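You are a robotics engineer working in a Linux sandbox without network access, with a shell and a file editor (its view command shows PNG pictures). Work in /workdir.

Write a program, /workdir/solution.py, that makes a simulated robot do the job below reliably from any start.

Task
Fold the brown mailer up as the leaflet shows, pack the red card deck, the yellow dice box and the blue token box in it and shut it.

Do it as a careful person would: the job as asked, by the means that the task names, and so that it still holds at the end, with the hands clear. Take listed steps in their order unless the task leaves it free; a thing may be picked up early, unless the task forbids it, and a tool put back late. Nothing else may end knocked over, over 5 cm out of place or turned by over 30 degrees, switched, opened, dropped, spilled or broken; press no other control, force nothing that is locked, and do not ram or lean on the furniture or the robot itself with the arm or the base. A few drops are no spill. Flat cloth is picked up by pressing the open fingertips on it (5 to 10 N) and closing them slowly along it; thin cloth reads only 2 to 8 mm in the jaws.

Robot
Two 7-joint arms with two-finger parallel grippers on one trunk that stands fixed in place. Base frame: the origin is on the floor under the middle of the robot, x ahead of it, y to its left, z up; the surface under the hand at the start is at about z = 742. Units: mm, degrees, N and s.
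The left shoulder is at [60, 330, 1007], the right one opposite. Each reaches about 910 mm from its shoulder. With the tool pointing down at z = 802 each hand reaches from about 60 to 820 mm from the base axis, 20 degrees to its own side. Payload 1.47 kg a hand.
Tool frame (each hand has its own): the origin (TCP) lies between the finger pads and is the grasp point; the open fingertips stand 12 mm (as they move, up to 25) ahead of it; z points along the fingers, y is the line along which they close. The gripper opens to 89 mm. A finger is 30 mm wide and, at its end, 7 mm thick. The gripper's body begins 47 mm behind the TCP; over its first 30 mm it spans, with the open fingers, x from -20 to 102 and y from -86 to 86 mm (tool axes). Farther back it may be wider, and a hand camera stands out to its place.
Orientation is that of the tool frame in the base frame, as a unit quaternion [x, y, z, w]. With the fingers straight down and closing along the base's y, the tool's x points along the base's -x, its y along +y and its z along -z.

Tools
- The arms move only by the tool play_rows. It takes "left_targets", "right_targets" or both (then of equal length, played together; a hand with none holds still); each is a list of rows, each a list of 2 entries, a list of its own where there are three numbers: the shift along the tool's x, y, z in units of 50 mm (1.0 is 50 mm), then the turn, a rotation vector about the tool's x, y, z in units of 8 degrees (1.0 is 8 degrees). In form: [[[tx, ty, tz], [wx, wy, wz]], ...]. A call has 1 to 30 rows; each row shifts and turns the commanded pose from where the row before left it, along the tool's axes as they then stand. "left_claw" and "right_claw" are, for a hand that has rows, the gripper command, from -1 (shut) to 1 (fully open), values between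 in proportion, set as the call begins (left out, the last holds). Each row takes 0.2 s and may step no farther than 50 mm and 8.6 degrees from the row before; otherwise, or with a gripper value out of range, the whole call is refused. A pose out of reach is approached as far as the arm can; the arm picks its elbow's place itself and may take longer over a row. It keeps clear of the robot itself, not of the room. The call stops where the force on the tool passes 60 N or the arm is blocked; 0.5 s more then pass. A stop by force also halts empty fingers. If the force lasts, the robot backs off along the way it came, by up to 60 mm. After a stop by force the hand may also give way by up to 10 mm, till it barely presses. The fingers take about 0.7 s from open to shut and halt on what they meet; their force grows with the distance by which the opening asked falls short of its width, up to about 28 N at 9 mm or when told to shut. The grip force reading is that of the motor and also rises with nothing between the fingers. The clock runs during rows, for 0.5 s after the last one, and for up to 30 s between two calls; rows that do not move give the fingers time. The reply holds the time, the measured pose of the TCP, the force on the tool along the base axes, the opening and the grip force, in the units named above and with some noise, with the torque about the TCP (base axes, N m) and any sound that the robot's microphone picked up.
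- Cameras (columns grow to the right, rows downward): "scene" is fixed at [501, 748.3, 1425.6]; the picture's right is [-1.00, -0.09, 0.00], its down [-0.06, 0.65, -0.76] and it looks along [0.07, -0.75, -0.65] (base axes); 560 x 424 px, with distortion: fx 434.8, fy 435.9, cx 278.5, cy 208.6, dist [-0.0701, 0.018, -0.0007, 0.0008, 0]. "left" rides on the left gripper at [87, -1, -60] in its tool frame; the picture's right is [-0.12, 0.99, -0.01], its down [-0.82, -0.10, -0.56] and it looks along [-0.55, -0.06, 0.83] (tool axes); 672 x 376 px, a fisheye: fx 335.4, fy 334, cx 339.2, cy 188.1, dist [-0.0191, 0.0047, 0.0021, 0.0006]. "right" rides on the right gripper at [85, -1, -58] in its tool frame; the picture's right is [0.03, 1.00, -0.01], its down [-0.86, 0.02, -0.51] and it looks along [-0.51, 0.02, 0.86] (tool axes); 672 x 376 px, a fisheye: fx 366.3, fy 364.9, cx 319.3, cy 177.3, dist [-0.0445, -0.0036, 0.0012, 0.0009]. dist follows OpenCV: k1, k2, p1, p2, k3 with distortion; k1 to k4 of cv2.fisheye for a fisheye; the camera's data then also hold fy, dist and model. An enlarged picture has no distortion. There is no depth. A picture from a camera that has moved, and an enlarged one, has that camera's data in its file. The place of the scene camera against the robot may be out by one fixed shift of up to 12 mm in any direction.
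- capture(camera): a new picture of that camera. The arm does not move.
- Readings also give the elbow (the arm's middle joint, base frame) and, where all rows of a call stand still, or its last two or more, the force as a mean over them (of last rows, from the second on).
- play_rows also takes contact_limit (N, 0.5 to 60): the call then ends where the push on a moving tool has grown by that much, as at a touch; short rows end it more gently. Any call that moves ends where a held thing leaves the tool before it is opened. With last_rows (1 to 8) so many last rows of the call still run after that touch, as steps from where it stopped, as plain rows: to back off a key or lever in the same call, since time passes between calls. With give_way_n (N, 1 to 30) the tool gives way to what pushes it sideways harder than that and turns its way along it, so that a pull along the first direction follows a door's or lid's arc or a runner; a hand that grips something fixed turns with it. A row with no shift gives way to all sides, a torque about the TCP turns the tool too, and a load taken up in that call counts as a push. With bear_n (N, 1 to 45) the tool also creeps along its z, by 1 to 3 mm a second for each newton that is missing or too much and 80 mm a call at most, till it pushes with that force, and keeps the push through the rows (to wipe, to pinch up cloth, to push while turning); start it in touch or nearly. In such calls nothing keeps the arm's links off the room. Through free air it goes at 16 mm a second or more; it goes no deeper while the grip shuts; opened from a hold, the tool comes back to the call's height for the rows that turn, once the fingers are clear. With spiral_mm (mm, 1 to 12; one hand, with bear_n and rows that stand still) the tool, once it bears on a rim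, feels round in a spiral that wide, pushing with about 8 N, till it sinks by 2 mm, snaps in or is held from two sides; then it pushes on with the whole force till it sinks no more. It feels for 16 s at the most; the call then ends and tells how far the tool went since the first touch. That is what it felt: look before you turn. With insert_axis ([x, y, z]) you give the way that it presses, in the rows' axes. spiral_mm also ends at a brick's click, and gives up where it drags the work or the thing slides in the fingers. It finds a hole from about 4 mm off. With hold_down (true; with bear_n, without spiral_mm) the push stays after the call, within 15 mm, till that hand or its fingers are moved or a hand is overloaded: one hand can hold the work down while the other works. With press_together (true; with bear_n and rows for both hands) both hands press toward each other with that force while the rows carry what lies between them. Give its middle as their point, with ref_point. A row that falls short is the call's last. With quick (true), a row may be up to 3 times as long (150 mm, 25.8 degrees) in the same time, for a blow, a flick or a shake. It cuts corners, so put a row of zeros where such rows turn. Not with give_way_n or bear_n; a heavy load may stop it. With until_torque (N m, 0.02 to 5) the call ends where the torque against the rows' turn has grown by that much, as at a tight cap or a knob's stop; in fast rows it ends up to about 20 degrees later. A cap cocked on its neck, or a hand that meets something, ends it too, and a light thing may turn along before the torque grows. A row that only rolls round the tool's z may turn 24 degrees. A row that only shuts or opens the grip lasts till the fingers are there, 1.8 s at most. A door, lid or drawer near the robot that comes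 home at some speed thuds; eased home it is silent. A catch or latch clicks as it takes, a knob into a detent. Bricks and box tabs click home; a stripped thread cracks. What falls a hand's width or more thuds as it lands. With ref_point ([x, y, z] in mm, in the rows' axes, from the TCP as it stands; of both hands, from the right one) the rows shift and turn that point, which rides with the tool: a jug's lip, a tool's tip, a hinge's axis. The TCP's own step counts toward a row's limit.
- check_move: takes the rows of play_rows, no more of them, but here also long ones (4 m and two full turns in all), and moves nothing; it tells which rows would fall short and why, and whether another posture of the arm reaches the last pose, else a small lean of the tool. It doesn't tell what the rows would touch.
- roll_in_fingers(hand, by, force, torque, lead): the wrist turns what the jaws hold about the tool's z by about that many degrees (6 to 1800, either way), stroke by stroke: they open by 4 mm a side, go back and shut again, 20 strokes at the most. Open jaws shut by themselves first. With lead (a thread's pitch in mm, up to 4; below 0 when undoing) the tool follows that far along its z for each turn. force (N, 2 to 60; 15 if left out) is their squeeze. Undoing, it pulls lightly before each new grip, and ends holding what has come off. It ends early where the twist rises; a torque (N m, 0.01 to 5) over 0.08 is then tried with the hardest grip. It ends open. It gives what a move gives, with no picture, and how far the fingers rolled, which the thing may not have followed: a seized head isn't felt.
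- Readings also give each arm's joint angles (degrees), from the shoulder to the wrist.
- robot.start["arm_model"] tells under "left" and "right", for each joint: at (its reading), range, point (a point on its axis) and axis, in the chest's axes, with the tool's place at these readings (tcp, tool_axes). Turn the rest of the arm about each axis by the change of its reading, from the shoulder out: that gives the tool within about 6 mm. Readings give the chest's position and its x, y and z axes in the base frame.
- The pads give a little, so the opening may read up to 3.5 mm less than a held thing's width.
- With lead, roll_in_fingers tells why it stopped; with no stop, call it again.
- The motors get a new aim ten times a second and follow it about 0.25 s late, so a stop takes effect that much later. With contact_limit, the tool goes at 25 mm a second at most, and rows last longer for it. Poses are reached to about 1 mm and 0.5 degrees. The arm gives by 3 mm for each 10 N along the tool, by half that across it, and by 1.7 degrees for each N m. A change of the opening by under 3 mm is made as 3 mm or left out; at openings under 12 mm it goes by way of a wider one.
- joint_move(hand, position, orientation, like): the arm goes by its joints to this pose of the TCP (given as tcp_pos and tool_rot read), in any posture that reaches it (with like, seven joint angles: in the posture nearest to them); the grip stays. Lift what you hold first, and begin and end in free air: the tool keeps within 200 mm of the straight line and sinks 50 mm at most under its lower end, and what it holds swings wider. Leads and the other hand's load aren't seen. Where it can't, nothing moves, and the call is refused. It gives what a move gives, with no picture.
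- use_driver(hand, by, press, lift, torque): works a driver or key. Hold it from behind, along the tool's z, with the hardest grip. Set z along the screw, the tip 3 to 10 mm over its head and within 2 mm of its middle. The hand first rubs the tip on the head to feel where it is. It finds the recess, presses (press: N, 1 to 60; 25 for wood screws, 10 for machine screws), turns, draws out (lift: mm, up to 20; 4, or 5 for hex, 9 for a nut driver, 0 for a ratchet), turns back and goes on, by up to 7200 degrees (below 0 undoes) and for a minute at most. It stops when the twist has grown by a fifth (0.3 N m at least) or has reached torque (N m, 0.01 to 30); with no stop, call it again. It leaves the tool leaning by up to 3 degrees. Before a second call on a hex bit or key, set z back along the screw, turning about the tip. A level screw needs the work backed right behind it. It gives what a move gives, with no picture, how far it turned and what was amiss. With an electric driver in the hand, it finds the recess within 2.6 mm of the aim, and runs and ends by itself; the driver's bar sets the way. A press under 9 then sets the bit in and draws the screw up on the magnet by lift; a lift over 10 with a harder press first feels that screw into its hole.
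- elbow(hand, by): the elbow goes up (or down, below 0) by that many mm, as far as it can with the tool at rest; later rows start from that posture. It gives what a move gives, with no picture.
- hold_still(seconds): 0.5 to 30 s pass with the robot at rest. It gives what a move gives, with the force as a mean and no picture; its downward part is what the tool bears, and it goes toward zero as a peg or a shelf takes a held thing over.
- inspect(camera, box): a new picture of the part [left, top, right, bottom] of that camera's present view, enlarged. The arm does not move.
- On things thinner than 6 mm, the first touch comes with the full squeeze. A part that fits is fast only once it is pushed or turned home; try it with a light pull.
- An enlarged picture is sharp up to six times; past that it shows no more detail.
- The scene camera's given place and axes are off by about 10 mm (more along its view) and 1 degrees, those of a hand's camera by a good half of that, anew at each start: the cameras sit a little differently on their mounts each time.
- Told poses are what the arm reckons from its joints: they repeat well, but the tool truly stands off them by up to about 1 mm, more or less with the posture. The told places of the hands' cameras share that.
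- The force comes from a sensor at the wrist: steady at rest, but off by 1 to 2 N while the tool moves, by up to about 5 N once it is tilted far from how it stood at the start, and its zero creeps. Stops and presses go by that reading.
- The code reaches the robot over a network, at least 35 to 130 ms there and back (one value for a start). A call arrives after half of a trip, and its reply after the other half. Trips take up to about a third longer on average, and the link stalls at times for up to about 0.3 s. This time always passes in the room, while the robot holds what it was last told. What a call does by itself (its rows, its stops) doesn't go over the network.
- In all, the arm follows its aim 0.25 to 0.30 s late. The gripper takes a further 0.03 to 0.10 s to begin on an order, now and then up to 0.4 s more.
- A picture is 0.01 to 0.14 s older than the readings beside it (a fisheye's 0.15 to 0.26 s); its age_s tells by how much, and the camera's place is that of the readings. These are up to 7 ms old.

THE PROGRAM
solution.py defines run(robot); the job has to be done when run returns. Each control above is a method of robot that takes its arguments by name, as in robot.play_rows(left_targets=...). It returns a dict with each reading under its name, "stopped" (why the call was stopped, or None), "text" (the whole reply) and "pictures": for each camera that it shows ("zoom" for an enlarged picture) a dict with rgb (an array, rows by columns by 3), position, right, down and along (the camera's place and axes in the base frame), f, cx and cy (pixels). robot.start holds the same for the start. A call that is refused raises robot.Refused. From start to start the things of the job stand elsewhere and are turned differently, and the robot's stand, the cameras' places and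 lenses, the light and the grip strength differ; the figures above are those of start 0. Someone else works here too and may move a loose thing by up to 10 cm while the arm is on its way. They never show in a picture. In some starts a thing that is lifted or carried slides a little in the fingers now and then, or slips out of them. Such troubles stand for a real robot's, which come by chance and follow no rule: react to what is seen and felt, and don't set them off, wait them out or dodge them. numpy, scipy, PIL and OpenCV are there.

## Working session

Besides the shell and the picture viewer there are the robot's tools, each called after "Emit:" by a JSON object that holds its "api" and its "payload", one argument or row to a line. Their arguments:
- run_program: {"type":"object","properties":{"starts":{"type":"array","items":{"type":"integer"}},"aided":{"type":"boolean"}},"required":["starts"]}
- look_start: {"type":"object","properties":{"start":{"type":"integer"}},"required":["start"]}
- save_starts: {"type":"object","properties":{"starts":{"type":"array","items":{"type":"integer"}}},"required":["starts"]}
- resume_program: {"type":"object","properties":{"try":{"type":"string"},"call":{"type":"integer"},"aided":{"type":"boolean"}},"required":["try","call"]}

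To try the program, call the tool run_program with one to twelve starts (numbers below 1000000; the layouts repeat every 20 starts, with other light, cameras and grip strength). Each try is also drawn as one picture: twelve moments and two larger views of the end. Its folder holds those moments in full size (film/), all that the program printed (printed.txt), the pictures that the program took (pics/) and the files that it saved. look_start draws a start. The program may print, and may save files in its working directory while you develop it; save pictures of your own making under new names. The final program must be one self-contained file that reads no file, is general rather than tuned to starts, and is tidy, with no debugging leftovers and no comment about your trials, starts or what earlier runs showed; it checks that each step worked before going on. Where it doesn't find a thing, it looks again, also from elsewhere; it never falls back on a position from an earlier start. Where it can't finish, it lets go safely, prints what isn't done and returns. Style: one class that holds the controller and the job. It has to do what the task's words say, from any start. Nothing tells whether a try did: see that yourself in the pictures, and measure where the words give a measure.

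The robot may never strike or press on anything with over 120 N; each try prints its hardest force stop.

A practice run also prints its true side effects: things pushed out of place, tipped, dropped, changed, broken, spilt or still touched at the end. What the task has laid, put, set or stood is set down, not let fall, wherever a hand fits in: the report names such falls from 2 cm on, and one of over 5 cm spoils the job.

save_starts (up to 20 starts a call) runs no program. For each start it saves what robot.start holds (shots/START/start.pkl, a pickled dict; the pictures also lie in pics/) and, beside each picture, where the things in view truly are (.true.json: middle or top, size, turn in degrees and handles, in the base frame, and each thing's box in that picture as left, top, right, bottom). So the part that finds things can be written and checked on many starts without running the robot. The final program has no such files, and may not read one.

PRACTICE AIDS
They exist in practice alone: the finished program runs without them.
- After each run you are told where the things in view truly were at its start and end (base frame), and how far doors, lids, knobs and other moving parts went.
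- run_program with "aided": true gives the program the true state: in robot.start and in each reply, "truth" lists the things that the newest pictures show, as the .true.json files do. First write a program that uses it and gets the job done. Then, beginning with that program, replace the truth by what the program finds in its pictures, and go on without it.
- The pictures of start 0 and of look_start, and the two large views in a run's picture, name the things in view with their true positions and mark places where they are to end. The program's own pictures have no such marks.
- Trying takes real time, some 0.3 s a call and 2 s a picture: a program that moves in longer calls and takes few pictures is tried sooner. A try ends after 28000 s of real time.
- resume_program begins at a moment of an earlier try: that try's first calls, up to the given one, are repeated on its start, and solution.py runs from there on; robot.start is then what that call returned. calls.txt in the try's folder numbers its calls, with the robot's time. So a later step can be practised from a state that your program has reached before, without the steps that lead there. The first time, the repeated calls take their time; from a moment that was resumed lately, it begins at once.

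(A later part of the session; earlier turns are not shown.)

```bash
cd /workdir && cat head.py ctl.py tail.py dev.py
```

```text
"""Folds the brown mailer as its leaflet shows, packs the three boxes in it and shuts it.

The mailer's frame has its origin on the table under the middle of the base panel, X toward the lid, Y to
the left. A hinged model of the blank, fitted to its outline in the pictures, tells where that frame is and
how far each crease stands folded.
"""
import re

import cv2
import numpy as np
from scipy.spatial.transform import Rotation as Rot

LEFT, RIGHT = 1, -1
NAME = {LEFT: 'left', RIGHT: 'right'}
END = {-1: 'front', 1: 'back'}
SIDE = ('outer wall', 'wall top', 'inner wall')
X, Y, Z = np.eye(3)
TIP = np.array([0.0, 0.0, 25.0])  # the shut fingertips in the tool frame
POSTURE = [-91, 50, 116, 133, -44, 76, 2]  # joints of either arm, elbow out, from which postures are sought
SHOULDER = np.array([60.0, 330.0, 1007.0])  # the left one
ELBOW_ROOM = 540.0  # how far to the right of robot and work the elbow may go
ELBOW_FOLD = 172.0  # the elbow's angle at which the wrist comes too near the shoulder
STRIDE = 56.0  # the opening with which the fingers straddle lid and tuck flap
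PLACE = {'x': 15, 'y': 15, 'turn': 8}  # what a look leaves free, and how far it may be out
MAILER = 'brown mailer'
# The things to pack, from the bottom of the stack up, with their rough sizes.
ITEMS = {'red card deck': (91, 58, 16), 'yellow dice box': (84, 36, 16), 'blue token box': (73, 50, 16)}
# Colours as (least hue, most hue, least strength, most strength) of the log colour ratios against grey.
COLOURS = {MAILER: (32, 74, 0.14, 0.6), 'red card deck': (-15, 27, 0.4, 3),
           'blue token box': (-155, -105, 0.3, 3), 'yellow dice box': (68, 95, 0.6, 3)}


def V(*a):
    return np.array(a, float)


def sin(deg):
    return np.sin(np.radians(deg))


def cos(deg):
    return np.cos(np.radians(deg))


def tan(deg):
    return np.tan(np.radians(deg))


def unit(v):
    return np.asarray(v, float) / np.maximum(np.linalg.norm(v, axis=-1, keepdims=True), 1e-9)


def turn(axis, deg):
    return cv2.Rodrigues(unit(axis) * np.radians(deg))[0]


def aim(z, x):
    """Tool axes with the fingers along z and the camera as near to x as that allows."""
    z = unit(z)
    x = unit(x - z * (x @ z))
    return np.column_stack([x, np.cross(z, x), z])


def lean(side, camera, out=0.0, near=0.0):
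    """Fingers down, then the wrist leant out to the hand's side and toward the robot."""
    return turn(Y, -near) @ turn(X, -side * out) @ aim(-Z, camera)


def span(a, b, step):
    """Even steps from a to b, both included."""
    return np.linspace(a, b, int(np.ceil(np.linalg.norm(np.subtract(b, a)) / step)) + 1)


def setback(opening):
    """How far the fingertips stand behind their shut place at this opening."""
    return 55.0 - np.sqrt(55.0 ** 2 - (opening / 2 - 9.0) ** 2)


def stand_off(normal, R):
    """How far the middle of the shut fingertips stays from the mid-plane of a card that they touch."""
    x, y, z = np.abs(normal @ R)
    return 1.5 + 9.5 * x + 5.5 * (np.hypot(x, z) - z) + 7 * y


def oblong(x0, x1, y0, y1):
    return V((x0, y0, 0), (x1, y0, 0), (x1, y1, 0), (x0, y1, 0))


def table_grid(height, pixel):
    """Points of a level plane in the base frame, as far as the work can lie."""
    return np.stack(np.meshgrid(np.arange(150, 1150, pixel), np.arange(-750, 750, pixel), [height], indexing='ij'), -1)[:, :, 0]


def gripper_balls(opening):
    """Balls (x, y, z, radius) that fill the gripper and its camera, in the tool frame."""
    g, tip = opening / 2, TIP[2] - setback(opening)
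    rods = [((0, -25, -67, 20), (0, 25, -67, 20)), ((0, -15, -110, 36), (0, 15, -110, 36)),
            ((0, 0, -135, 42), (0, 0, -265, 42)), ((93, 0, -70, 21), (35, 0, -118, 9))]
    for s in (1, -1):
        rods += [((x, s * (g + 3.5), tip - 3.5, 3.5), (x, s * (g + 6), tip - 38, 5)) for x in (-11, -4, 4, 11)]
        for x in (-7, 7):
            root, knuckle = (x, s * (g + 10), tip - 42, 8), (x, s * (g + 34), tip - 61, 9)
            rods += [(root, knuckle), (knuckle, (x, s * 42, -85, 12)), (root, (x, s * 20, -75, 8))]
    return np.vstack([span(a, b, 1.2 * a[3]) for a, b in rods])


def blank(L, W, H):
    """The panels of the flat blank: name -> (parent, point on the crease, way out from it, outline)."""
    panels = {}

    def add(name, parent, point, out, outline):
        """The outline is given as (distance out from the crease, place along it); half of it if mirrored."""
        if min(along for _, along in outline) > 0 and not name.endswith(('ear', 'wing')):
            outline = outline + [(d, -along) for d, along in reversed(outline)]
        across = np.abs(np.cross(Z, out))
        panels[name] = parent, point, out, np.array([point + d * out + along * across for d, along in outline])

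    wall, lid, ear, wing = L / 2 - 3.3, L / 2 - 11.5, 0.455 * W, H - 9.7
    add('base', None, V(W / 2, 0, 1.5), -X, [(0, L / 2), (W, L / 2)])  # it rocks up when the lid outweighs it
    add('front wall', 'base', V(-W / 2, 0, 1.5), -X, [(0, wall), (H - 0.8, wall)])
    add('back wall', 'base', V(W / 2, 0, 1.5), X, [(0, wall), (H, wall)])
    add('lid', 'back wall', V(W / 2 + H, 0, 1.5), X, [(0, lid), (W - 4.5, lid)])
    add('tuck flap', 'lid', V(1.5 * W + H - 4.5, 0, 1.5), X,
        [(0, lid - 4.8)] + [(H - 28 + 22 * sin(a), lid - 26.8 + 22 * cos(a)) for a in (0, 30, 60, 90)])
    for s, side in NAME.items():
        add(f'{side} outer wall', 'base', V(0, s * L / 2, 1.5), s * Y, [(0, W / 2 + 1.3), (H, W / 2 + 1.3)])
        add(f'{side} wall top', f'{side} outer wall', V(0, s * (L / 2 + H), 1.5), s * Y, [(0, W / 2 - 4), (6.7, W / 2 - 4)])
        add(f'{side} inner wall', f'{side} wall top', V(0, s * (L / 2 + H + 6.7), 1.5), s * Y,
            [(0, W / 2 - 4), (H - 2.7, W / 2 - 6.5)])
        add(f'{side} lid wing', 'lid', V(W / 2 + H, s * lid, 1.5), s * Y,
            [(f * wing, 3 + 0.42 * W * f ** 2.15) for f in (0, 0.3, 0.55, 0.8, 1)] + [(wing, 0.8 * W - 10), (0, W - 10.7)])
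        for e, end in END.items():
            add(f'{side} {end} ear', f'{end} wall', V(e * W / 2, s * wall, 1.5), s * Y,
                [(0, e * 1.5), (ear, e * 1.5), (ear, e * (H - 19)), (ear / 2, e * (H - 3.7)), (0, e * (H - 3))])
    return panels


def folded(state):
    """The corners and the inner normal of each panel, with the creases as the state has them."""
    moves, out = {None: (np.eye(3), np.zeros(3))}, {}
    for name, (parent, point, way, outline) in blank(state['L'], state['W'], state['H']).items():
        R, t = moves[parent]
        Q = R @ turn((way[1], -way[0], 0), state.get(name, 0.0))
        moves[name] = Q, R @ point + t - Q @ point
        out[name] = outline @ Q.T + moves[name][1], Q[:, 2]
    return out


def sample(image, uv):
    uv = np.asarray(uv, np.float32)
    return cv2.remap(image, uv.reshape(-1, uv.shape[-2], 2), None, cv2.INTER_LINEAR).reshape(uv.shape[:-1] + image.shape[2:])


class Job:
    """The controller of both arms, the sight of the work, and the steps of the job."""

    def __init__(self, robot):
        self.robot = robot
        self.now = robot.start
        self.arms = robot.start['arm_model']
        self.state = {'x': 0.0, 'y': 0.0, 'turn': 0.0, 'table': 742.0, 'L': 200.0, 'W': 116.0, 'H': 70.0}
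        self.grey, self.aimed, self.packed = {}, {}, []
        self.locked = ['base']  # the panels that cannot move any more
        self.edge, self.home = None, self.origin
        self.holder = None  # the hand that holds the front wall
        self.carrying = False
        self.heard = ''
        self.sync(LEFT, RIGHT)

    L = property(lambda self: self.state['L'])
    W = property(lambda self: self.state['W'])
    H = property(lambda self: self.state['H'])
    table = property(lambda self: self.state['table'])
    walled = property(lambda self: all(f'{side} inner wall' in self.locked for side in NAME.values()))
    origin = property(lambda self: V(self.state['x'], self.state['y'], self.table))
    axes = property(lambda self: turn(Z, self.state['turn']))

    # ---- controller: poses are (place of the shut fingertips, tool axes) in the mailer's frame

    def call(self, control, **arguments):
        self.now = getattr(self.robot, control)(**arguments)
        self.heard += ' '.join(re.findall('heard: .*', self.now['text']))

    def read(self, hand, what):
        return np.array(self.now[f'{NAME[hand]}_{what}'], float)

    def sync(self, *hands):
        for hand in hands:
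            self.aimed[hand] = self.read(hand, 'tcp_pos'), Rot.from_quat(self.read(hand, 'tool_rot')).as_matrix()

    def local(self, p, R):
        return self.axes.T @ (p - self.origin), self.axes.T @ R

    def world(self, p, R):
        """The TCP and the tool's axes in the base frame."""
        return self.origin + self.axes @ (p - R @ TIP), self.axes @ R

    def pose(self, hand):
        p, R = self.aimed[hand]
        return self.local(p + R @ TIP, R)

    def tip(self, hand):
        R = Rot.from_quat(self.read(hand, 'tool_rot')).as_matrix()
        return self.local(self.read(hand, 'tcp_pos') + R @ TIP, R)[0]

    def force(self, hand):
        mean = f'{NAME[hand]}_mean force' in self.now
        return self.axes.T @ self.read(hand, 'mean force' if mean else 'contact_force')

    def go(self, paths, claws=None, step=40.0, still=0, **options):
        """Play the hands through their waypoints together. True if they got to the end."""
        paths = {h: [p] if isinstance(p, tuple) else list(p) for h, p in paths.items()}
        last = {h: self.pose(h) for h in paths}
        dense = {h: [] for h in paths}
        for i in range(max(map(len, paths.values()))):
            goal = {h: path[min(i, len(path) - 1)] for h, path in paths.items()}
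            spin = {h: Rot.from_matrix(last[h][1].T @ goal[h][1]).as_rotvec() for h in paths}
            n = int(np.ceil(max(max(np.linalg.norm(goal[h][0] - last[h][0]) / step,
                                    np.degrees(np.linalg.norm(spin[h])) / 8.3, 0.1) for h in paths)))
            for h in paths:
                for f in np.arange(1, n + 1) / n:
                    R = last[h][1] @ Rot.from_rotvec(spin[h] * f).as_matrix()
                    dense[h].append(self.world(last[h][0] + (goal[h][0] - last[h][0]) * f, R))
            last = goal
        dense = {h: poses + poses[-1:] * still for h, poses in dense.items()}
        first = 0
        while first < max(map(len, dense.values())):
            call = dict(options)
            for h, poses in dense.items():
                rows = []
                for q, Q in poses[first:first + 30]:
                    p, R = self.aimed[h]
                    rows.append([(R.T @ (q - p) / 50).tolist(),
                                 (Rot.from_matrix(R.T @ Q).as_rotvec(degrees=True) / 8).tolist()])
                    self.aimed[h] = q, Q
                call[f'{NAME[h]}_targets'] = rows
                if claws and h in claws:
                    call[f'{NAME[h]}_claw'] = float(np.clip(claws[h] / 44.5 - 1, -1, 1))
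            self.call('play_rows', **call)
            if self.now['stopped'] or 'out of reach' in self.now['text']:
                self.sync(*paths)
                parted = re.search(r'row (\d+) \((\w+).*left the tool', self.now['stopped'] or '')
                if not parted or self.carrying or parted[2] == NAME.get(self.holder):
                    return False
                first += int(parted[1]) - 1  # the fingers only came off card that they had touched
                return self.go({h: [self.local(p + R @ TIP, R) for p, R in poses[first:]]
                                for h, poses in dense.items()}, **options)
            first += 30
        return True

    def move(self, paths, claws=None, **options):
        """A move through free air, which has to get there."""
        if not self.go(paths, claws, still=1, **options):
            raise RuntimeError(f"a move fell short ({self.now['stopped'] or 'out of reach'})")
        self.sync(*paths)

    def shifted(self, hand, by):
        p, R = self.pose(hand)
        return p + by, R

    def grip(self, hand, opening):
        self.go({hand: self.pose(hand)}, {hand: opening})

    def wait(self, seconds):
        end = self.now['time'] + seconds
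        while self.now['time'] < end - 0.2:
            self.call('hold_still', seconds=max(0.5, end - self.now['time']))

    def bear(self, hand, newtons, way=-Z):
        """Press and stay so while the other hand works."""
        down = self.pose(hand)[1].T @ unit(way)
        self.go({hand: self.pose(hand)}, still=5, bear_n=newtons, hold_down=True, insert_axis=down.tolist())
        self.sync(hand)

    def skeleton(self, hand, joints):
        """The TCP, the tool's axes and each joint's point and axis at these joint angles (base frame)."""
        arm = self.arms[NAME[hand]]
        R, t, points, axes = np.eye(3), V(*self.now['chest position']), [], []
        for point, axis, angle in zip(arm['point'], arm['axis'], joints - V(*arm['at'])):
            points.append(R @ point + t)
            axes.append(R @ unit(axis))
            R = R @ turn(axis, angle)
            t = points[-1] - R @ point
        return R @ arm['tcp'] + t, R @ np.transpose(arm['tool_axes']), np.array(points), np.array(axes)

    def follow(self, hand, joints, pose, swivel=None):
        """The joints with which the arm gets to a pose, moving least or swinging its elbow out by an angle.

        Also how much room it keeps on the way: to its joints' ends, to a stretched or locked posture, to the side.
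        """
        tcp, R = self.world(*pose)
        first, start = self.skeleton(hand, joints)[:2]
        spin, room = Rot.from_matrix(R @ start.T).as_rotvec(), []
        low, high = np.transpose(self.arms[NAME[hand]]['range'])
        n = 15 if swivel is not None else int(max(np.linalg.norm(tcp - first) / 40, np.linalg.norm(spin) / 0.15)) + 1
        for f in np.minimum(np.arange(1, 1.6 * n + 1) / n, 1):
            p, Q, points, axes = self.skeleton(hand, joints)
            miss = np.r_[(first + f * (tcp - first) - p) / 300, cv2.Rodrigues(cv2.Rodrigues(f * spin)[0] @ start @ Q.T)[0][:, 0]]
            J = np.vstack([np.cross(axes, p - points).T / 300, axes.T])
            room.append(min(*(joints - low), *(high - joints), ELBOW_FOLD - joints[3], 150 * np.linalg.svd(J, compute_uv=False)[-1],
                            (points[3:5, 1].min() - min(self.home[1], 0) + ELBOW_ROOM) / 2))
            if swivel is not None:
                reach = unit(points[4] - points[1])
                out = hand * unit(np.cross(Z, reach))
                swing = cos(swivel) * out - sin(swivel) * hand * np.cross(reach, out)
                miss = np.r_[miss, -f * ((points[3] - points[1]) @ swing) / 400]
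                J = np.vstack([J, np.cross(axes, points[3] - points) @ swing * (np.arange(7) < 3) / 400])
            joints = joints + np.degrees(J.T @ np.linalg.solve(J @ J.T + 2e-3 * np.eye(len(J)), miss))
        return joints, (min(room) if swivel is None else room[-1]) - 1000 * np.abs(miss[:6]).max()

    def plan(self, hand, path, swivel=30):
        """The posture for a path's first pose from which the arm follows the rest best: (its merit, its joints)."""
        found = []
        for change in (0, 12, -12, 24, -24, 36, -40, -60):
            like, least = joints, _ = self.follow(hand, V(*POSTURE), path[0], swivel + change)
            for pose in path[1:]:
                joints, room = self.follow(hand, joints, pose)
                least = min(least, room)
            found.append((min(least, 15) - abs(change) / 10, like.tolist()))
            if least > 15:
                break
        return max(found)

    def travel(self, hand, pose, then=(), swivel=30, tries=3):
        """Go by the joints through free air, into a posture that suits the poses to come."""
        like = self.plan(hand, [pose, *then], swivel)[1]
        if np.abs(like - self.read(hand, 'joint angles')).max() > 2:
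            tcp, R = self.world(*pose)
            try:
                self.call('joint_move', hand=NAME[hand], position=tcp.tolist(), like=like,
                          orientation=Rot.from_matrix(R).as_quat().tolist())
            except self.robot.Refused:  # aim higher and farther out, where the arm is less cramped
                if tries == 1:
                    raise
                p = pose[0] + 20 * unit(self.from_shoulder(hand, pose[0])) + 30 * Z
                self.travel(hand, (p, pose[1]), [pose, *then], swivel - 10, tries - 1)
            self.sync(hand)

    def approach(self, hand, path, opening, then=(), swivel=30):
        """Travel to a path's first pose and move along the rest of it."""
        self.travel(hand, path[0], [*path[1:], *then], swivel)
        self.move({hand: path[1:]}, {hand: opening})

    def rest(self, *hands):
        for hand in sorted(hands, key=lambda h: -h * self.origin[1]):
            p, R = self.rest_pose(hand)
            if np.linalg.norm(self.tip(hand) - p) > 25 or np.abs(self.pose(hand)[1] - R).max() > 0.1:
                self.travel(hand, (p, R))

    def rest_pose(self, hand):
        """Where the hand waits, with its camera overlooking the work."""
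        p = V(np.clip(self.origin[0] - 90, 410, 520), np.clip(self.origin[1] + hand * 210, -350, 350), self.table + 320)
        return self.local(p, aim(-Z, -X - hand * 0.25 * Y))

    def from_shoulder(self, hand, p):
        return (p - self.axes.T @ (SHOULDER * V(1, hand, 1) - self.origin)) * V(1, 1, 0)

    # ---- the whole job

    def steps(self):
        """The steps in the leaflet's order, each with what is still to do from it on."""
        yield 'finding the mailer', self.survey
        yield 'raising the front wall', lambda: self.long_wall('front wall', self.front_wall, 85)
        yield 'raising the back wall', lambda: self.long_wall('back wall', self.back_wall, 79)
        first, second = self.sides()
        for hand in (second, first):
            yield f'folding the {NAME[hand]} ears', lambda: self.ears(hand)
        for hand in (first, second):
            yield f'rolling the {NAME[hand]} side wall', lambda: self.side_wall(hand)
        yield 'setting the mailer down', self.set_down
        for name in ITEMS:
            yield f'packing the {name}', lambda: self.pack(name)
        for hand in (RIGHT, LEFT):
            yield f'folding the {NAME[hand]} wing', lambda: self.wing(hand)
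        yield 'shutting the lid', self.shut

    def back_off(self):
        """Let go of the mailer and lift the hands clear of it."""
        self.holder, self.carrying = None, False
        self.sync(LEFT, RIGHT)
        for hand in NAME:
            if self.tip(hand)[2] < 280:
                self.grip(hand, self.read(hand, 'opening') + 20)
                self.go({hand: self.shifted(hand, -70 * self.pose(hand)[1][:, 2])}, step=10, contact_limit=15)
                p, R = self.pose(hand)
                self.go({hand: (V(*p[:2], 280), R)}, {hand: 0}, step=20)

    def attempt(self, step):
        """Do a step; where it goes wrong, let go, look afresh and take it up again."""
        for tries_left in (3, 2, 1, 0):
            try:
                return step()
            except (RuntimeError, self.robot.Refused):
                self.rep_trouble()
                self.back_off()
                if not tries_left or self.edge is None:
                    raise
                self.rest(LEFT, RIGHT)
                self.look()

    def run(self):
        for what, step in self.steps():
            try:
                self.attempt(step)
            except (RuntimeError, self.robot.Refused) as trouble:
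                print(f'Not done: {what} and all that follows it, because {trouble}.')
                return
        print('Done: the mailer is folded, packed and shut.')


def run(robot):
    Job(robot).run()

import pickle,time
np.set_printoptions(precision=1,suppress=True,linewidth=200)
SH=lambda n:''.join(w[0] for w in n.split()).upper()
class Spy:
    def __init__(s,robot):
        s.robot=robot; s.Refused=robot.Refused; s.truth={}; s.fresh={}; s.n=0; s.start=robot.start; s.note(s.start); s.f=open('log.txt','w')
        if 'arm_model' not in s.start: s.start=dict(s.hold_still(seconds=0.5),arm_model=None)
    def log(s,*a): print(*a,file=s.f,flush=True)
    def note(s,r,add=False):
        t={t['name'].replace('brown mailer ',''):t for t in r.get('truth',[])}; s.fresh={**s.fresh,**t} if add else t; s.truth.update(t)
    def __getattr__(s,name):
        def f(**kw):
            r=getattr(s.robot,name)(**kw); s.n+=1; s.note(r,name in('capture','inspect'))
            if name in('play_rows','joint_move','hold_still'):
                extra=[l[:100] for l in r['text'].split('\n') if not l.startswith(('left_','right_','time','chest','left joints','right joints','stops so'))]
                if extra: s.log('   #',s.n,extra)
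            return r
        return f
class Dev(Job):
    def ang(s):
        F=s.robot.fresh; m=F.get('brown mailer')
        return ' '.join(f"{SH(n)}={t['now']:.0f}" for n,t in sorted(F.items()) if 'now' in t and abs(t['now'])>1.5 and (abs(t['now']-90)>1.5 or n in('lid','tuck flap')))+(f" M={s.axes.T@(V(*m['centre'])-s.origin)} {m['yaw']+90-s.state['turn']:.0f} t{m['tilt']}" if m else '')
    def rep(s,tag,*hands):
        s.robot.log(f"[{s.robot.n} {s.now['time']:.0f}s]",tag,*[f"{NAME[h][0]}:{s.tip(h)} f{s.force(h)} o{s.read(h,'opening'):.0f}" for h in hands],s.ang())
    def rep_look(s,views,share):
        F=s.robot.fresh; m=F.get('brown mailer')
        s.robot.log(f"[{s.robot.n} {s.now['time']:.0f}s] LOOK {share:.2f} {s.place()}",f"err{s.place()-V(*m['centre'][:2],m['yaw']+90)}" if m else '',*[f"{SH(n)}={s.angle(n):.0f}"+(f"({F[n]['now']:.0f})" if n in F and abs(F[n]['now']-s.angle(n))>2.5 else '') for n in list(blank(1,1,1))[1:] if min(abs(s.angle(n)),abs(s.angle(n)-90))>2.5 or n in F and abs(F[n]['now']-s.angle(n))>2.5])
        pickle.dump(dict(s.saved(),now={k:v for k,v in s.now.items() if k!='pictures'},truth=F),open(f'look{s.robot.n:03d}.pkl','wb'))
    def rep_items(s,name=None,share=0):
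        o=[]
        for n in [name] if name else [n for n in ITEMS if n not in s.packed]:
            e=V(*[s.state.get((n,i),0) for i in('x','y','turn','L','W')]); t=s.robot.fresh.get(n)
            if t: e-=V(*t['centre'][:2],t['yaw'],*t['size'][:2]); e[2]=(e[2]+90)%180-90
            o.append(f"{n[:3]}{' err' if t else ''}{e}")
        s.robot.log(f'[{s.robot.n}] items {share:.2f}',*o)
    def rep_trouble(s):
        import traceback; s.robot.log(traceback.format_exc(-3)[-400:]); s.rep('RETRY',LEFT,RIGHT); s.robot.log(s.read(1,'joint angles'),s.read(-1,'joint angles'))
    def saved(s):
        d={k:v for k,v in s.__dict__.items() if k not in('robot','now','aimed','scene')}
        d['scene']={k:v for k,v in s.scene.items() if np.size(v)<20}; return d
def run(robot):
    s=Dev(Spy(robot)); t0=time.process_time()
    if SAVED:
        s.__dict__.update(pickle.loads(SAVED)); s.scene['free']=np.zeros((424,560))
    for i,(what,step) in enumerate(s.steps()):
        if not FIRST<=i<=LAST: continue
        s.robot.log('==',i,what,'after call',s.robot.n)
        if i: pickle.dump(s.saved(),open(f'step{i}.pkl','wb'))
        try: s.attempt(step)
        except (RuntimeError,robot.Refused) as e:
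            print('TROUBLE',i,what,e); s.rep(f'TROUBLE {e}',LEFT,RIGHT); s.robot.log(s.read(1,'joint angles'),s.read(-1,'joint angles')); s.pictures(LEFT,RIGHT); break
        if i==0: s.robot.log('dims',V(s.L,s.W,s.H,s.table),V(*s.edge))
    print('cpu',round(time.process_time()-t0))
```

```bash
cd /workdir && sed -n 1,430p job.py
```

```text
    # ---- getting ready

    def survey(self):
        """Measure the table, the blank and the cameras' mounting errors."""
        views = [self.view(camera, self.robot.start['pictures']) for camera in ('scene', 'left', 'right')]
        self.scene = views[0]
        if not self.find_blank(views):
            self.state.update(x=500.0, y=0.0, turn=0.0)
        self.go({hand: self.pose(hand) for hand in NAME}, dict.fromkeys(NAME, 0))
        sizes = {**PLACE, 'L': 20, 'W': 12, 'H': 8}
        mounts = {(camera, n): slack for camera in ('scene', 'left', 'right')
                  for n, slack in {0: 7, 1: 7, 2: 7, 3: 0.8, 4: 0.8, 5: 0.8, 'halo': 1}.items()}
        for _ in range(4):
            self.state.update(dict.fromkeys(mounts, 0.0))
            self.rest(LEFT, RIGHT)
            views = self.pictures(LEFT, RIGHT)
            middle = np.clip(self.origin[1], -140, 140)
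            for hand in NAME:
                for p, R in ((V(560, middle + hand * 110, 270), lean(hand, -hand * Y, out=30)),
                             (V(620, middle + hand * 90, 280), lean(hand, X, near=20))):
                    self.travel(hand, self.local(p + self.table * Z, R))
                    self.wait(0.5)
                    views.append(self.capture(NAME[hand]))
                self.rest(hand)
            if not self.find_blank(views):
                continue
            self.fit(views, {**sizes, **mounts, 'table': 10}, (16, 16, 12, 8, 5))
            hand = LEFT if self.origin[1] > 0 else RIGHT
            R = self.axes.T @ aim(-Z, -X - hand * 0.5 * Y)
            self.approach(hand, [(110 * Z, R), (25 * Z, R)], 0)
            if self.go({hand: (-15 * Z, R)}, step=2, contact_limit=3):
                continue
            self.state['table'] += self.tip(hand)[2] - 2.35
            self.move({hand: (110 * Z, R)})
            views += self.pictures(hand)
            self.rest(hand)
            self.fit(views, {**sizes, **mounts}, (12, 8, 5, 3, 3))
            shares = [self.fit(part, {'x': 0.01}, (3,)) for part in (views[:3], views[3:-2], views[-2:])]
            self.rep_look(views, min(shares))
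            if min(shares) > 0.8:
                self.home = self.origin
                self.find_edge(views)
                return
        raise RuntimeError('the flat mailer was not found')

    def from_edge(self, points):
        """How far points of the base frame lie behind the table's front edge."""
        return points[..., 0] + tan(self.edge[1]) * points[..., 1] - self.edge[0]

    def edge_place(self):
        """The place (x, y, turn) at which the front wall juts over the table's edge."""
        x, a = self.edge
        y = np.clip(self.home[1], -170, 140)
        return V(x - tan(a) * y + (self.W / 2 + self.H - 50) / cos(a), y, a)

    def sweep_place(self):
        """The place at which the left hand reaches the far end of the lid."""
        x, y, a = self.edge_place()
        x = max(x - 25, 450)
        return V(x, y, max(a, np.interp(x, [470, 520], [5, 15])))

    def side_place(self, hand):
        """The place that gives this hand room to work on its side."""
        x, a = self.edge
        y = -hand * np.clip(70 - hand * self.home[1], -30, 200)
        return V(max(490, x - tan(a) * y + abs(tan(a)) * self.L / 2 + self.W / 2 + 20), y, 0)

    def ear_place(self, hand):
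        return self.side_place(hand) if hand == self.sides()[0] else (self.side_place(hand) + self.pack_place()) / 2

    def pack_place(self):
        """The place at which the mailer is packed and shut."""
        return V(max(self.side_place(hand)[0] for hand in NAME), np.clip(self.home[1], -70, 110), 0)

    def sides(self):
        return (RIGHT, LEFT) if self.home[1] > -100 else (LEFT, RIGHT)

    def place(self):
        return V(*[self.state[name] for name in PLACE])

    def stands_at(self, place):
        return np.abs((self.place() - place) / (15, 15, 4)).max() < 1

    def room_needed(self):
        """What the steps still to come sweep of the table, as (outlines in the mailer's frame, from, to)."""
        L, W, H = self.L, self.W, self.H
        if self.walled:
            return [([oblong(-W, W / 2 + 55, -L / 2 - 85, L / 2 + 85)], self.place(), self.pack_place())]
        first, before = map(self.ear_place, self.sides())
        reach = L / 2 + 2 * H + 10
        room = [([oblong(-W, W / 2 + 70, -L / 2 - 100, L / 2 + 100)], self.pack_place(), self.pack_place()),
                ([oblong(-W / 2, W / 2, -reach, reach)], self.sweep_place(), before),
                ([oblong(-W / 2, W / 2, -reach, reach)], before, first)]
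        for hand in NAME:
            work = [oblong(-W / 2, W / 2, 0, hand * reach), oblong(-25, 15, 0, hand * (reach + 45)),
                    oblong(-W / 2 - 80, W / 2 + 80, -hand * L / 2, hand * (L / 2 + 100))]
            room.append((work, first, self.side_place(hand)))
        if self.angle('back wall') < 45:
            flat = [panel[3] for panel in blank(L, W, H).values()]
            sweeper = oblong(1.5 * W + H, 1.5 * W + H + 65, 0, L / 2 + 45)
            notches = oblong(-1, 1, -1, 1) * V(W / 2 + 20, L / 2 + 0.455 * W + 33, 0)
            room += [(flat + [notches], self.place(), self.edge_place()), (flat, self.edge_place(), self.sweep_place()),
                     ([sweeper], self.sweep_place(), self.sweep_place())]
        return room

    def better_spot(self, name):
        """Where to slide a thing that is in the way, hemmed in or out of reach; None if it lies well."""
        grid = table_grid(self.table, 5.0)

        def distances(outlines):
            image = np.ones(grid.shape[:2], np.uint8)
            for outline in outlines:
                cv2.fillPoly(image, [np.round((outline - grid[0, 0])[:, 1::-1] / 5).astype(np.int32)], 0)
            image = 5 * cv2.distanceTransform(image, cv2.DIST_L2, 5).clip(0, 100)
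            return lambda points: sample(image, (points - grid[0, 0])[..., 1::-1] / 5)

        def reach(points):
            side = np.sign(here[1] if self.walled else points[..., 1])  # no arm crosses behind the upright lid
            return np.hypot(points[..., 0] - SHOULDER[0], side * points[..., 1] - SHOULDER[1])

        rim = self.rims(name)[0] @ self.corners(self.state, name)[1]
        here, across = rim.mean(0), turn(Z, self.state[name, 'turn']) @ Y
        others = {n: self.corners(self.state, n)[1] for n in self.unpacked() if n != name}
        from_room = distances([outline @ turn(Z, a).T + V(x, y, 0) for outlines, start, end in self.room_needed()
                               for x, y, a in np.linspace(start, end, 12) for outline in outlines])
        from_later = distances([others[n] for n in self.unpacked()[self.unpacked().index(name) + 1:]])
        fingers = here + np.outer((1, -1), across) * (self.state[name, 'W'] / 2 + 14)
        if from_room(rim).min() > 8 and 300 < reach(here) < 688 and from_later(fingers).min() > 18:
            return None
        from_things = distances([*others.values()] + [c @ self.axes.T + self.origin for c, _ in folded(self.state).values()])
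        length = np.linalg.norm(grid - here, axis=2)
        scraping = np.mean([(54 - from_things(here + f * (grid - here))).clip(0) for f in np.linspace(0, 1, 20)], 0)
        faults = (3 * (72 - from_room(grid)), 120 - distances(others.values())(grid), scraping * length / 10,
                  340 - reach(grid), (3 if self.walled else 0.8) * (reach(grid) - 660), 3 * (65 - self.from_edge(grid)),
                  np.linalg.norm(grid - self.home, axis=2) - 370)
        cost = length + 20 * np.clip(faults, 0, None).sum(0)
        spot = grid[np.unravel_index(cost.argmin(), cost.shape)]
        return spot if np.linalg.norm(spot - here) > 12 else None

    def find_items(self):
        """Look for the things that are not packed yet, if need be from more places."""
        views = self.look()[:2] + [self.capture('scene')]
        for view in views:  # the mailer may hide them
            view['free'] *= 1 - self.outline(view, self.state, self.rims())[0] * view[MAILER]
        missing = [name for name in self.unpacked() if not self.find_item(views, name)]
        for hand, y in ((RIGHT, -100), (LEFT, 100), (RIGHT, -280), (LEFT, 280)):
            if missing:  # from over the lid, the camera sees both behind it and into the mailer
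                p = V(min(self.origin[0] + self.W / 2, 620), np.clip(self.origin[1], -70, 110) + y, self.table + 330)
                self.travel(hand, self.local(p, lean(hand, -hand * Y, out=20)))
                self.wait(0.5)
                views = [self.capture(NAME[hand])]
                self.rest(hand)
                missing = [name for name in missing if not self.find_item(views, name)]
        self.rep_items()
        if missing:
            raise RuntimeError(f'the {missing[0]} was not found')

    def unpacked(self):
        return [name for name in ITEMS if name not in self.packed]

    def item(self, name):
        """The middle of a thing's underside and its long axis, in the mailer's frame."""
        p = V(self.state[name, 'x'], self.state[name, 'y'], self.table + self.state[name, 'floor'])
        p, R = self.local(p, turn(Z, self.state[name, 'turn']))
        return p, R[:, 0]

    def above(self, hand, p):
        """A place over a point from which the hand travels clear of the upright lid."""
        away = self.from_shoulder(hand, p)
        return V(*p[:2], 290 if self.walled else 150) - unit(away) * np.interp(np.linalg.norm(away), [500, 700], [0, 80])

    def still_there(self, hand, name):
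        """Measure a thing again from close above. False if it is not where it was seen."""
        before = self.item(name)[0]
        self.wait(0.5)
        found = self.find_item([self.capture(NAME[hand])], name)
        self.rep_items(name, found)
        return found and np.linalg.norm(self.item(name)[0] - before) < 25

    def slide(self, name, spot, newtons):
        """Draw a thing over the table under the fingertips."""
        p, goal = self.item(name)[0], self.axes.T @ (spot - self.origin)
        hand = LEFT if self.state[name, 'y'] + spot[1] > 0 else RIGHT
        away = self.from_shoulder(hand, p)
        tilt = np.interp(np.linalg.norm(away), [620, 880], [0, 48])
        R = turn(np.cross(away, Z), tilt) @ aim(-Z, turn(Z, hand * (20 if self.walled else -70)) @ away)
        top = (self.state[name, 'H'] + stand_off(Z, R)) * Z
        self.approach(hand, [(self.above(hand, p), R), (p + 100 * Z, R)], 0, [(p + top, R), (goal + top, R)])
        if self.still_there(hand, name):
            self.move({hand: (self.item(name)[0] + top + 3 * Z, R)})
            self.bear(hand, newtons)
            self.rep('on item', hand)
            self.go({hand: (goal + self.pose(hand)[0][2] * Z, R)}, step=12, still=2, bear_n=newtons, insert_axis=(R.T @ -Z).tolist())
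            self.rep('slid', hand)
            self.sync(hand)
        self.move({hand: [self.shifted(hand, 30 * Z), (self.above(hand, self.pose(hand)[0]), R)]})
        self.rest(hand)

    def make_room(self):
        """Find the things to pack, and slide those aside that lie badly."""
        for _ in range(7):
            self.find_items()
            for name in self.unpacked():
                x, y, _ = np.abs(self.item(name)[0])
                if self.walled and x < self.W / 2 and y < self.L / 2:  # it slipped from the fingers over the mailer
                    if y > self.L / 2 - 65:
                        self.slide(name, self.origin, 3.5)
                    self.packed.append(name)
            spots = {name: self.better_spot(name) for name in self.unpacked()}
            spots = {name: spot for name, spot in spots.items() if spot is not None}
            if not spots:
                return
            name = max(spots, key=lambda n: np.linalg.norm(self.item(n)[0]))
            self.rep(f'slide {name} to {spots[name]}')
            self.slide(name, spots[name], 7)

    # ---- holding the mailer

    def pin(self, hand, x, y, R, newtons=22, travel=True):
        """Hold the card down under the shut fingertips."""
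        path = [(V(x, y, z + 1.5 + stand_off(Z, R)), R) for z in (120, self.H + 20, 20, 10, 3)]
        if travel:
            self.travel(hand, path[0], path[-1:])
        self.move({hand: path[1:]}, {hand: 0})
        self.bear(hand, newtons)
        if self.moved():
            raise RuntimeError('the mailer is not where it was to be held')

    def front_grip(self, hand):
        """The pose for pinching the front wall: near this hand's end, or in the middle once its wing is folded."""
        y, out = self.L / 2 - 55, 30 if self.angle('back wall') > 45 else 18
        if self.angle(f'{NAME[hand]} lid wing') > 45:
            y, out = 10, 14
        return V(-self.W / 2, hand * y, self.H - 22), lean(hand, -hand * Y, out=out)

    def holds(self, hand):
        """Whether the hand has the front wall in its fingers, at the right place."""
        in_place = np.abs(self.tip(hand) - self.front_grip(hand)[0]).max() < 14
        return self.holder == hand and 1 < self.read(hand, 'opening') < 8 and in_place

    def hold_front(self, hand):
        """Pinch the front wall from above."""
        def astride():
            rock, crease = turn(Y, self.angle('base')), self.W / 2 * X
            return crease + rock @ (grip[0] - crease - self.H * cos(self.angle('front wall')) / 2 * X), rock @ grip[1]

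        grip = self.front_grip(hand)
        for _ in range(4):
            self.free_hands()
            p, R = astride()
            self.travel(hand, (p - 90 * R[:, 2] - 35 * X, R), [grip])
            if self.moved():
                continue
            p, R = astride()
            self.move({hand: [(p - 50 * R[:, 2], R), (p - 30 * R[:, 2], R)]}, {hand: 40})
            if self.go({hand: (p, R)}, step=8, contact_limit=8):
                self.go({hand: [(p, R), grip]}, {hand: 0}, still=2)
                self.state.update({'base': 0, 'front wall': 90})
            self.holder = hand
            self.rep('pinched', hand)
            if self.holds(hand):
                return
        raise RuntimeError('the front wall could not be taken hold of')

    def let_go(self, opening=20):
        hand, self.holder = self.holder, None
        self.grip(hand, opening)
        p, R = self.shifted(hand, -42 * self.pose(hand)[1][:, 2])
        self.move({hand: [(p, R), (p + V(-30, hand * 20, 30), R)]})

    def free_hands(self):
        if self.holder:
            self.let_go()
        self.rest(LEFT, RIGHT)

    def bring(self, hand, place):
        """Take the mailer by its front wall to a place, and keep hold of it."""
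        for _ in range(4):
            if not self.holds(hand):
                self.hold_front(hand)
            elif self.stands_at(place):
                return
            pose = self.pose(hand)
            self.state.update(zip(PLACE, place))
            self.move({hand: pose, -hand: self.rest_pose(-hand)}, step=15)
            self.look()
        raise RuntimeError('the mailer does not follow the hand')

    def set_down(self):
        """Leave the mailer between the hands."""
        for _ in range(4):
            if not self.holder and self.stands_at(self.pack_place()):
                return
            self.bring(self.holder or (LEFT if self.state['turn'] < 0 else RIGHT), self.pack_place())
            self.free_hands()
            self.look()
        raise RuntimeError('the mailer does not stay where it is put')

    # ---- the front and back walls

    def push_to_edge(self):
        """Push the flat blank, a hand in a notch on either side, till its front wall juts over the table's edge."""
        def notch(hand, gap, z, f=0.0):
            end = -np.sign((turn(Z, -spin / 2) @ shift)[0] - hand * np.radians(spin) * y)
            corner, R = V(end * x, hand * y, 0), turn(Z, f * spin)
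            if self.from_edge(self.origin + self.axes @ corner) > 18:
                z -= 3  # fingertips that graze the table cannot climb onto the card
            near = np.interp(np.linalg.norm(self.from_shoulder(hand, corner)), [680, 750], [0, 12])
            return f * shift + R @ (corner + V(end * gap, hand * gap, z)), R @ lean(hand, -hand * Y, near=near)

        x, y = self.W / 2 + 8.3, self.L / 2 + 0.455 * self.W + 14
        for _ in range(5):
            off = self.edge_place() - self.place()
            shift, spin = self.axes.T @ V(*off[:2], 0), off[2]
            if abs(shift[0]) < 7 and abs(shift[1]) < 30 and abs(spin) < 3:
                return
            for hand in NAME:
                self.travel(hand, notch(hand, 6, 150), [notch(hand, 6, 0), notch(hand, 0, 0, 1)])
            if not self.moved():
                self.go({h: [notch(h, 6, z) for z in (28, 11, 4, 1)] for h in NAME}, dict.fromkeys(NAME, 0), still=1)
                self.rep('landed', LEFT, RIGHT)
                if self.go({h: [notch(h, 0, 1, f) for f in span(0, 1, 0.2)] for h in NAME}, step=5, contact_limit=15):
                    self.state.update(zip(PLACE, self.edge_place()))
                self.rep('dragged', LEFT, RIGHT)
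                self.move({h: [self.shifted(h, V(0, h * 6, z)) for z in (20, 110)] for h in NAME})
            self.rest(LEFT, RIGHT)
            self.look()
        raise RuntimeError('the blank could not be pushed to the edge of the table')

    def overfold(self, hand, arc, start, newtons):
        """Push a long wall over, press it down as far as it goes, and let the crease set."""
        self.go({hand: [arc(hand, a) for a in span(start, 150, 7)]})
        self.rep('150', hand, -hand)
        self.bear(hand, newtons, arc(hand, 160)[0] - arc(hand, 155)[0])
        self.wait(5)
        self.rep('far', hand, -hand)

    def front_arc(self, hand, a):
        """The fingers pushing the front wall, which stands at this angle."""
        R = lean(hand, -hand * Y, out=20, near=25)
        up = np.interp(a, [60, 70], [16, 0])
        along, normal = V(-cos(a), 0, sin(a)), V(-sin(a), 0, -cos(a))
        p = V(-self.W / 2, hand * 30, 1.5) + (self.H - 16 + up) * along
        if up:
            return p + 1.5 * normal + R @ V(0, hand * 7, up), R
        return p + stand_off(normal, R) * normal, R

    def front_wall(self, newtons):
        start = max(self.angle('front wall') - 25, 0)
        if not start:
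            self.push_to_edge()
        hand = RIGHT if self.origin[1] > 35 else LEFT  # the one that is not cramped by its shoulder
        self.pin(-hand, self.H - self.W / 2 + 18, -hand * 45, lean(-hand, X, out=15), 28)
        p, R = self.front_arc(hand, start)
        self.approach(hand, [(p + V(-14, hand * 20, 110), R), (p + V(-14, 0, 70), R), (p + V(-14, 0, -6), R)], 0,
                      [self.front_arc(hand, a) for a in (80, 155)], 60)
        self.go({hand: [(p - 6 * Z, R)] + [self.front_arc(hand, a) for a in span(start, 80, 6)]})
        self.rep('80', hand, -hand)
        self.overfold(hand, self.front_arc, 87, newtons)
        self.go({hand: [self.front_arc(hand, a) for a in span(151, 75, 10)]})
        self.state.update({'front wall': 93, 'left front ear': -44, 'right front ear': -44})
        self.move({hand: self.shifted(hand, V(-20, hand * 10, 100)), -hand: self.shifted(-hand, 130 * Z)})
        self.rest(LEFT, RIGHT)
        self.look('front wall', 'left front ear', 'right front ear')

    def lid_arc(self, hand, a):
        """The fingers under the tuck flap, lifting it with the lid and the back wall to this angle."""
        r = self.H + self.W + 32
        off = 8 + 24 * max(cos(a), 0) + 6 * max(-cos(a), 0)
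        p = V(self.W / 2 + r * cos(a) + off * sin(a), hand * (self.L / 2 - 38), max(17, 1.5 + r * sin(a) - off * cos(a)))
        swing, out = np.interp(a, [20, 125], [10, -20]), np.interp(a, [20, 125], [60, 50])
        return p, turn(Z, hand * swing) @ lean(hand, -hand * Y, out=out)

    def back_arc(self, hand, a):
        """The fingers pushing the back wall, which stands at this angle."""
        R = lean(hand, -hand * Y, out=25, near=-8)
        along, normal = V(cos(a), 0, sin(a)), V(sin(a), 0, -cos(a))
        return V(self.W / 2, hand * 20, 1.5) + (self.H - 16) * along + stand_off(normal, R) * normal, R

    def start_back_wall(self):
        """Lift the blank to get a finger under the lid, and break the back wall's crease with the base held."""
        self.bring(RIGHT, self.sweep_place())
        p, R = held = self.pose(RIGHT)
        q, Q = self.lid_arc(LEFT, 0)
        roll = turn(X, 15)
        self.travel(LEFT, (q + V(-20, 45, 140), Q), [self.lid_arc(LEFT, a) for a in (0, 60, 128)] + [self.back_arc(LEFT, 150)], 45)
        self.move({RIGHT: (roll @ p + 55 * Z, roll @ R), LEFT: [(q + V(0, 50, 100), Q), (q + 45 * Y, Q)]}, {LEFT: 0}, step=25)
        self.rep('tilted', RIGHT)
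        self.move({LEFT: (q, Q)}, step=20)
        self.go({RIGHT: held}, step=5, contact_limit=15)
        self.let_go(60)
        self.state.update({'back wall': max(self.angle('back wall'), 8), 'lid': 5})
        self.pin(RIGHT, 2, -30, lean(RIGHT, Y, out=20), travel=False)
        self.rep('pinned', RIGHT)
        self.go({LEFT: [self.lid_arc(LEFT, a) for a in span(10, 66, 6)]}, still=10)
        self.rep('66', LEFT)
        self.go({LEFT: [self.lid_arc(LEFT, a) for a in span(60, 32, 8)]})
        self.state['back wall'] = 31
        self.move({RIGHT: self.shifted(RIGHT, (self.H + 20) * Z)})

    def back_wall(self, newtons):
        if self.angle('back wall') < 40:
            self.start_back_wall()
        else:
            p, R = self.lid_arc(LEFT, 30)
            self.approach(LEFT, [(p + V(0, 70, 60), R), (p + 60 * Y, R), (p, R)], 0, [self.lid_arc(LEFT, 128)], 45)
        self.pin(RIGHT, 15, -(self.L / 2 + 2 * self.H - 25), lean(RIGHT, X, out=15))
        self.go({LEFT: [self.lid_arc(LEFT, a) for a in span(35, 128, 7)]}, still=2)
        self.rep('128', LEFT)
        self.go({LEFT: self.back_arc(LEFT, 112)}, step=20)
        self.overfold(LEFT, self.back_arc, 118, newtons)
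        self.go({LEFT: [self.back_arc(LEFT, a) for a in span(151, 112, 8)]})
        self.go({LEFT: [self.lid_arc(LEFT, a) for a in span(115, 75, 8)]}, step=25)
        self.state.update({'back wall': 86, 'left back ear': -35, 'right back ear': -35})
        self.move({LEFT: self.shifted(LEFT, V(0, 110, 50)), RIGHT: self.shifted(RIGHT, V(-20, -20, 130))})
        self.rest(LEFT, RIGHT)
        self.look('back wall', 'left back ear', 'right back ear', other={'back wall': 24, 'left back ear': 0, 'right back ear': 0})

    def long_wall(self, name, fold, upright):
        """Fold the front or the back wall, harder each time, till it stays up."""
        for newtons in (32, 42, 45):
            if self.angle(name) < upright:
                self.make_room()
                fold(newtons)
        if self.angle(name) < upright - 10:
            raise RuntimeError(f'the {name} does not stand')

    # ---- the ears and the side walls

    def ear_arc(self, hand, end, a):
```

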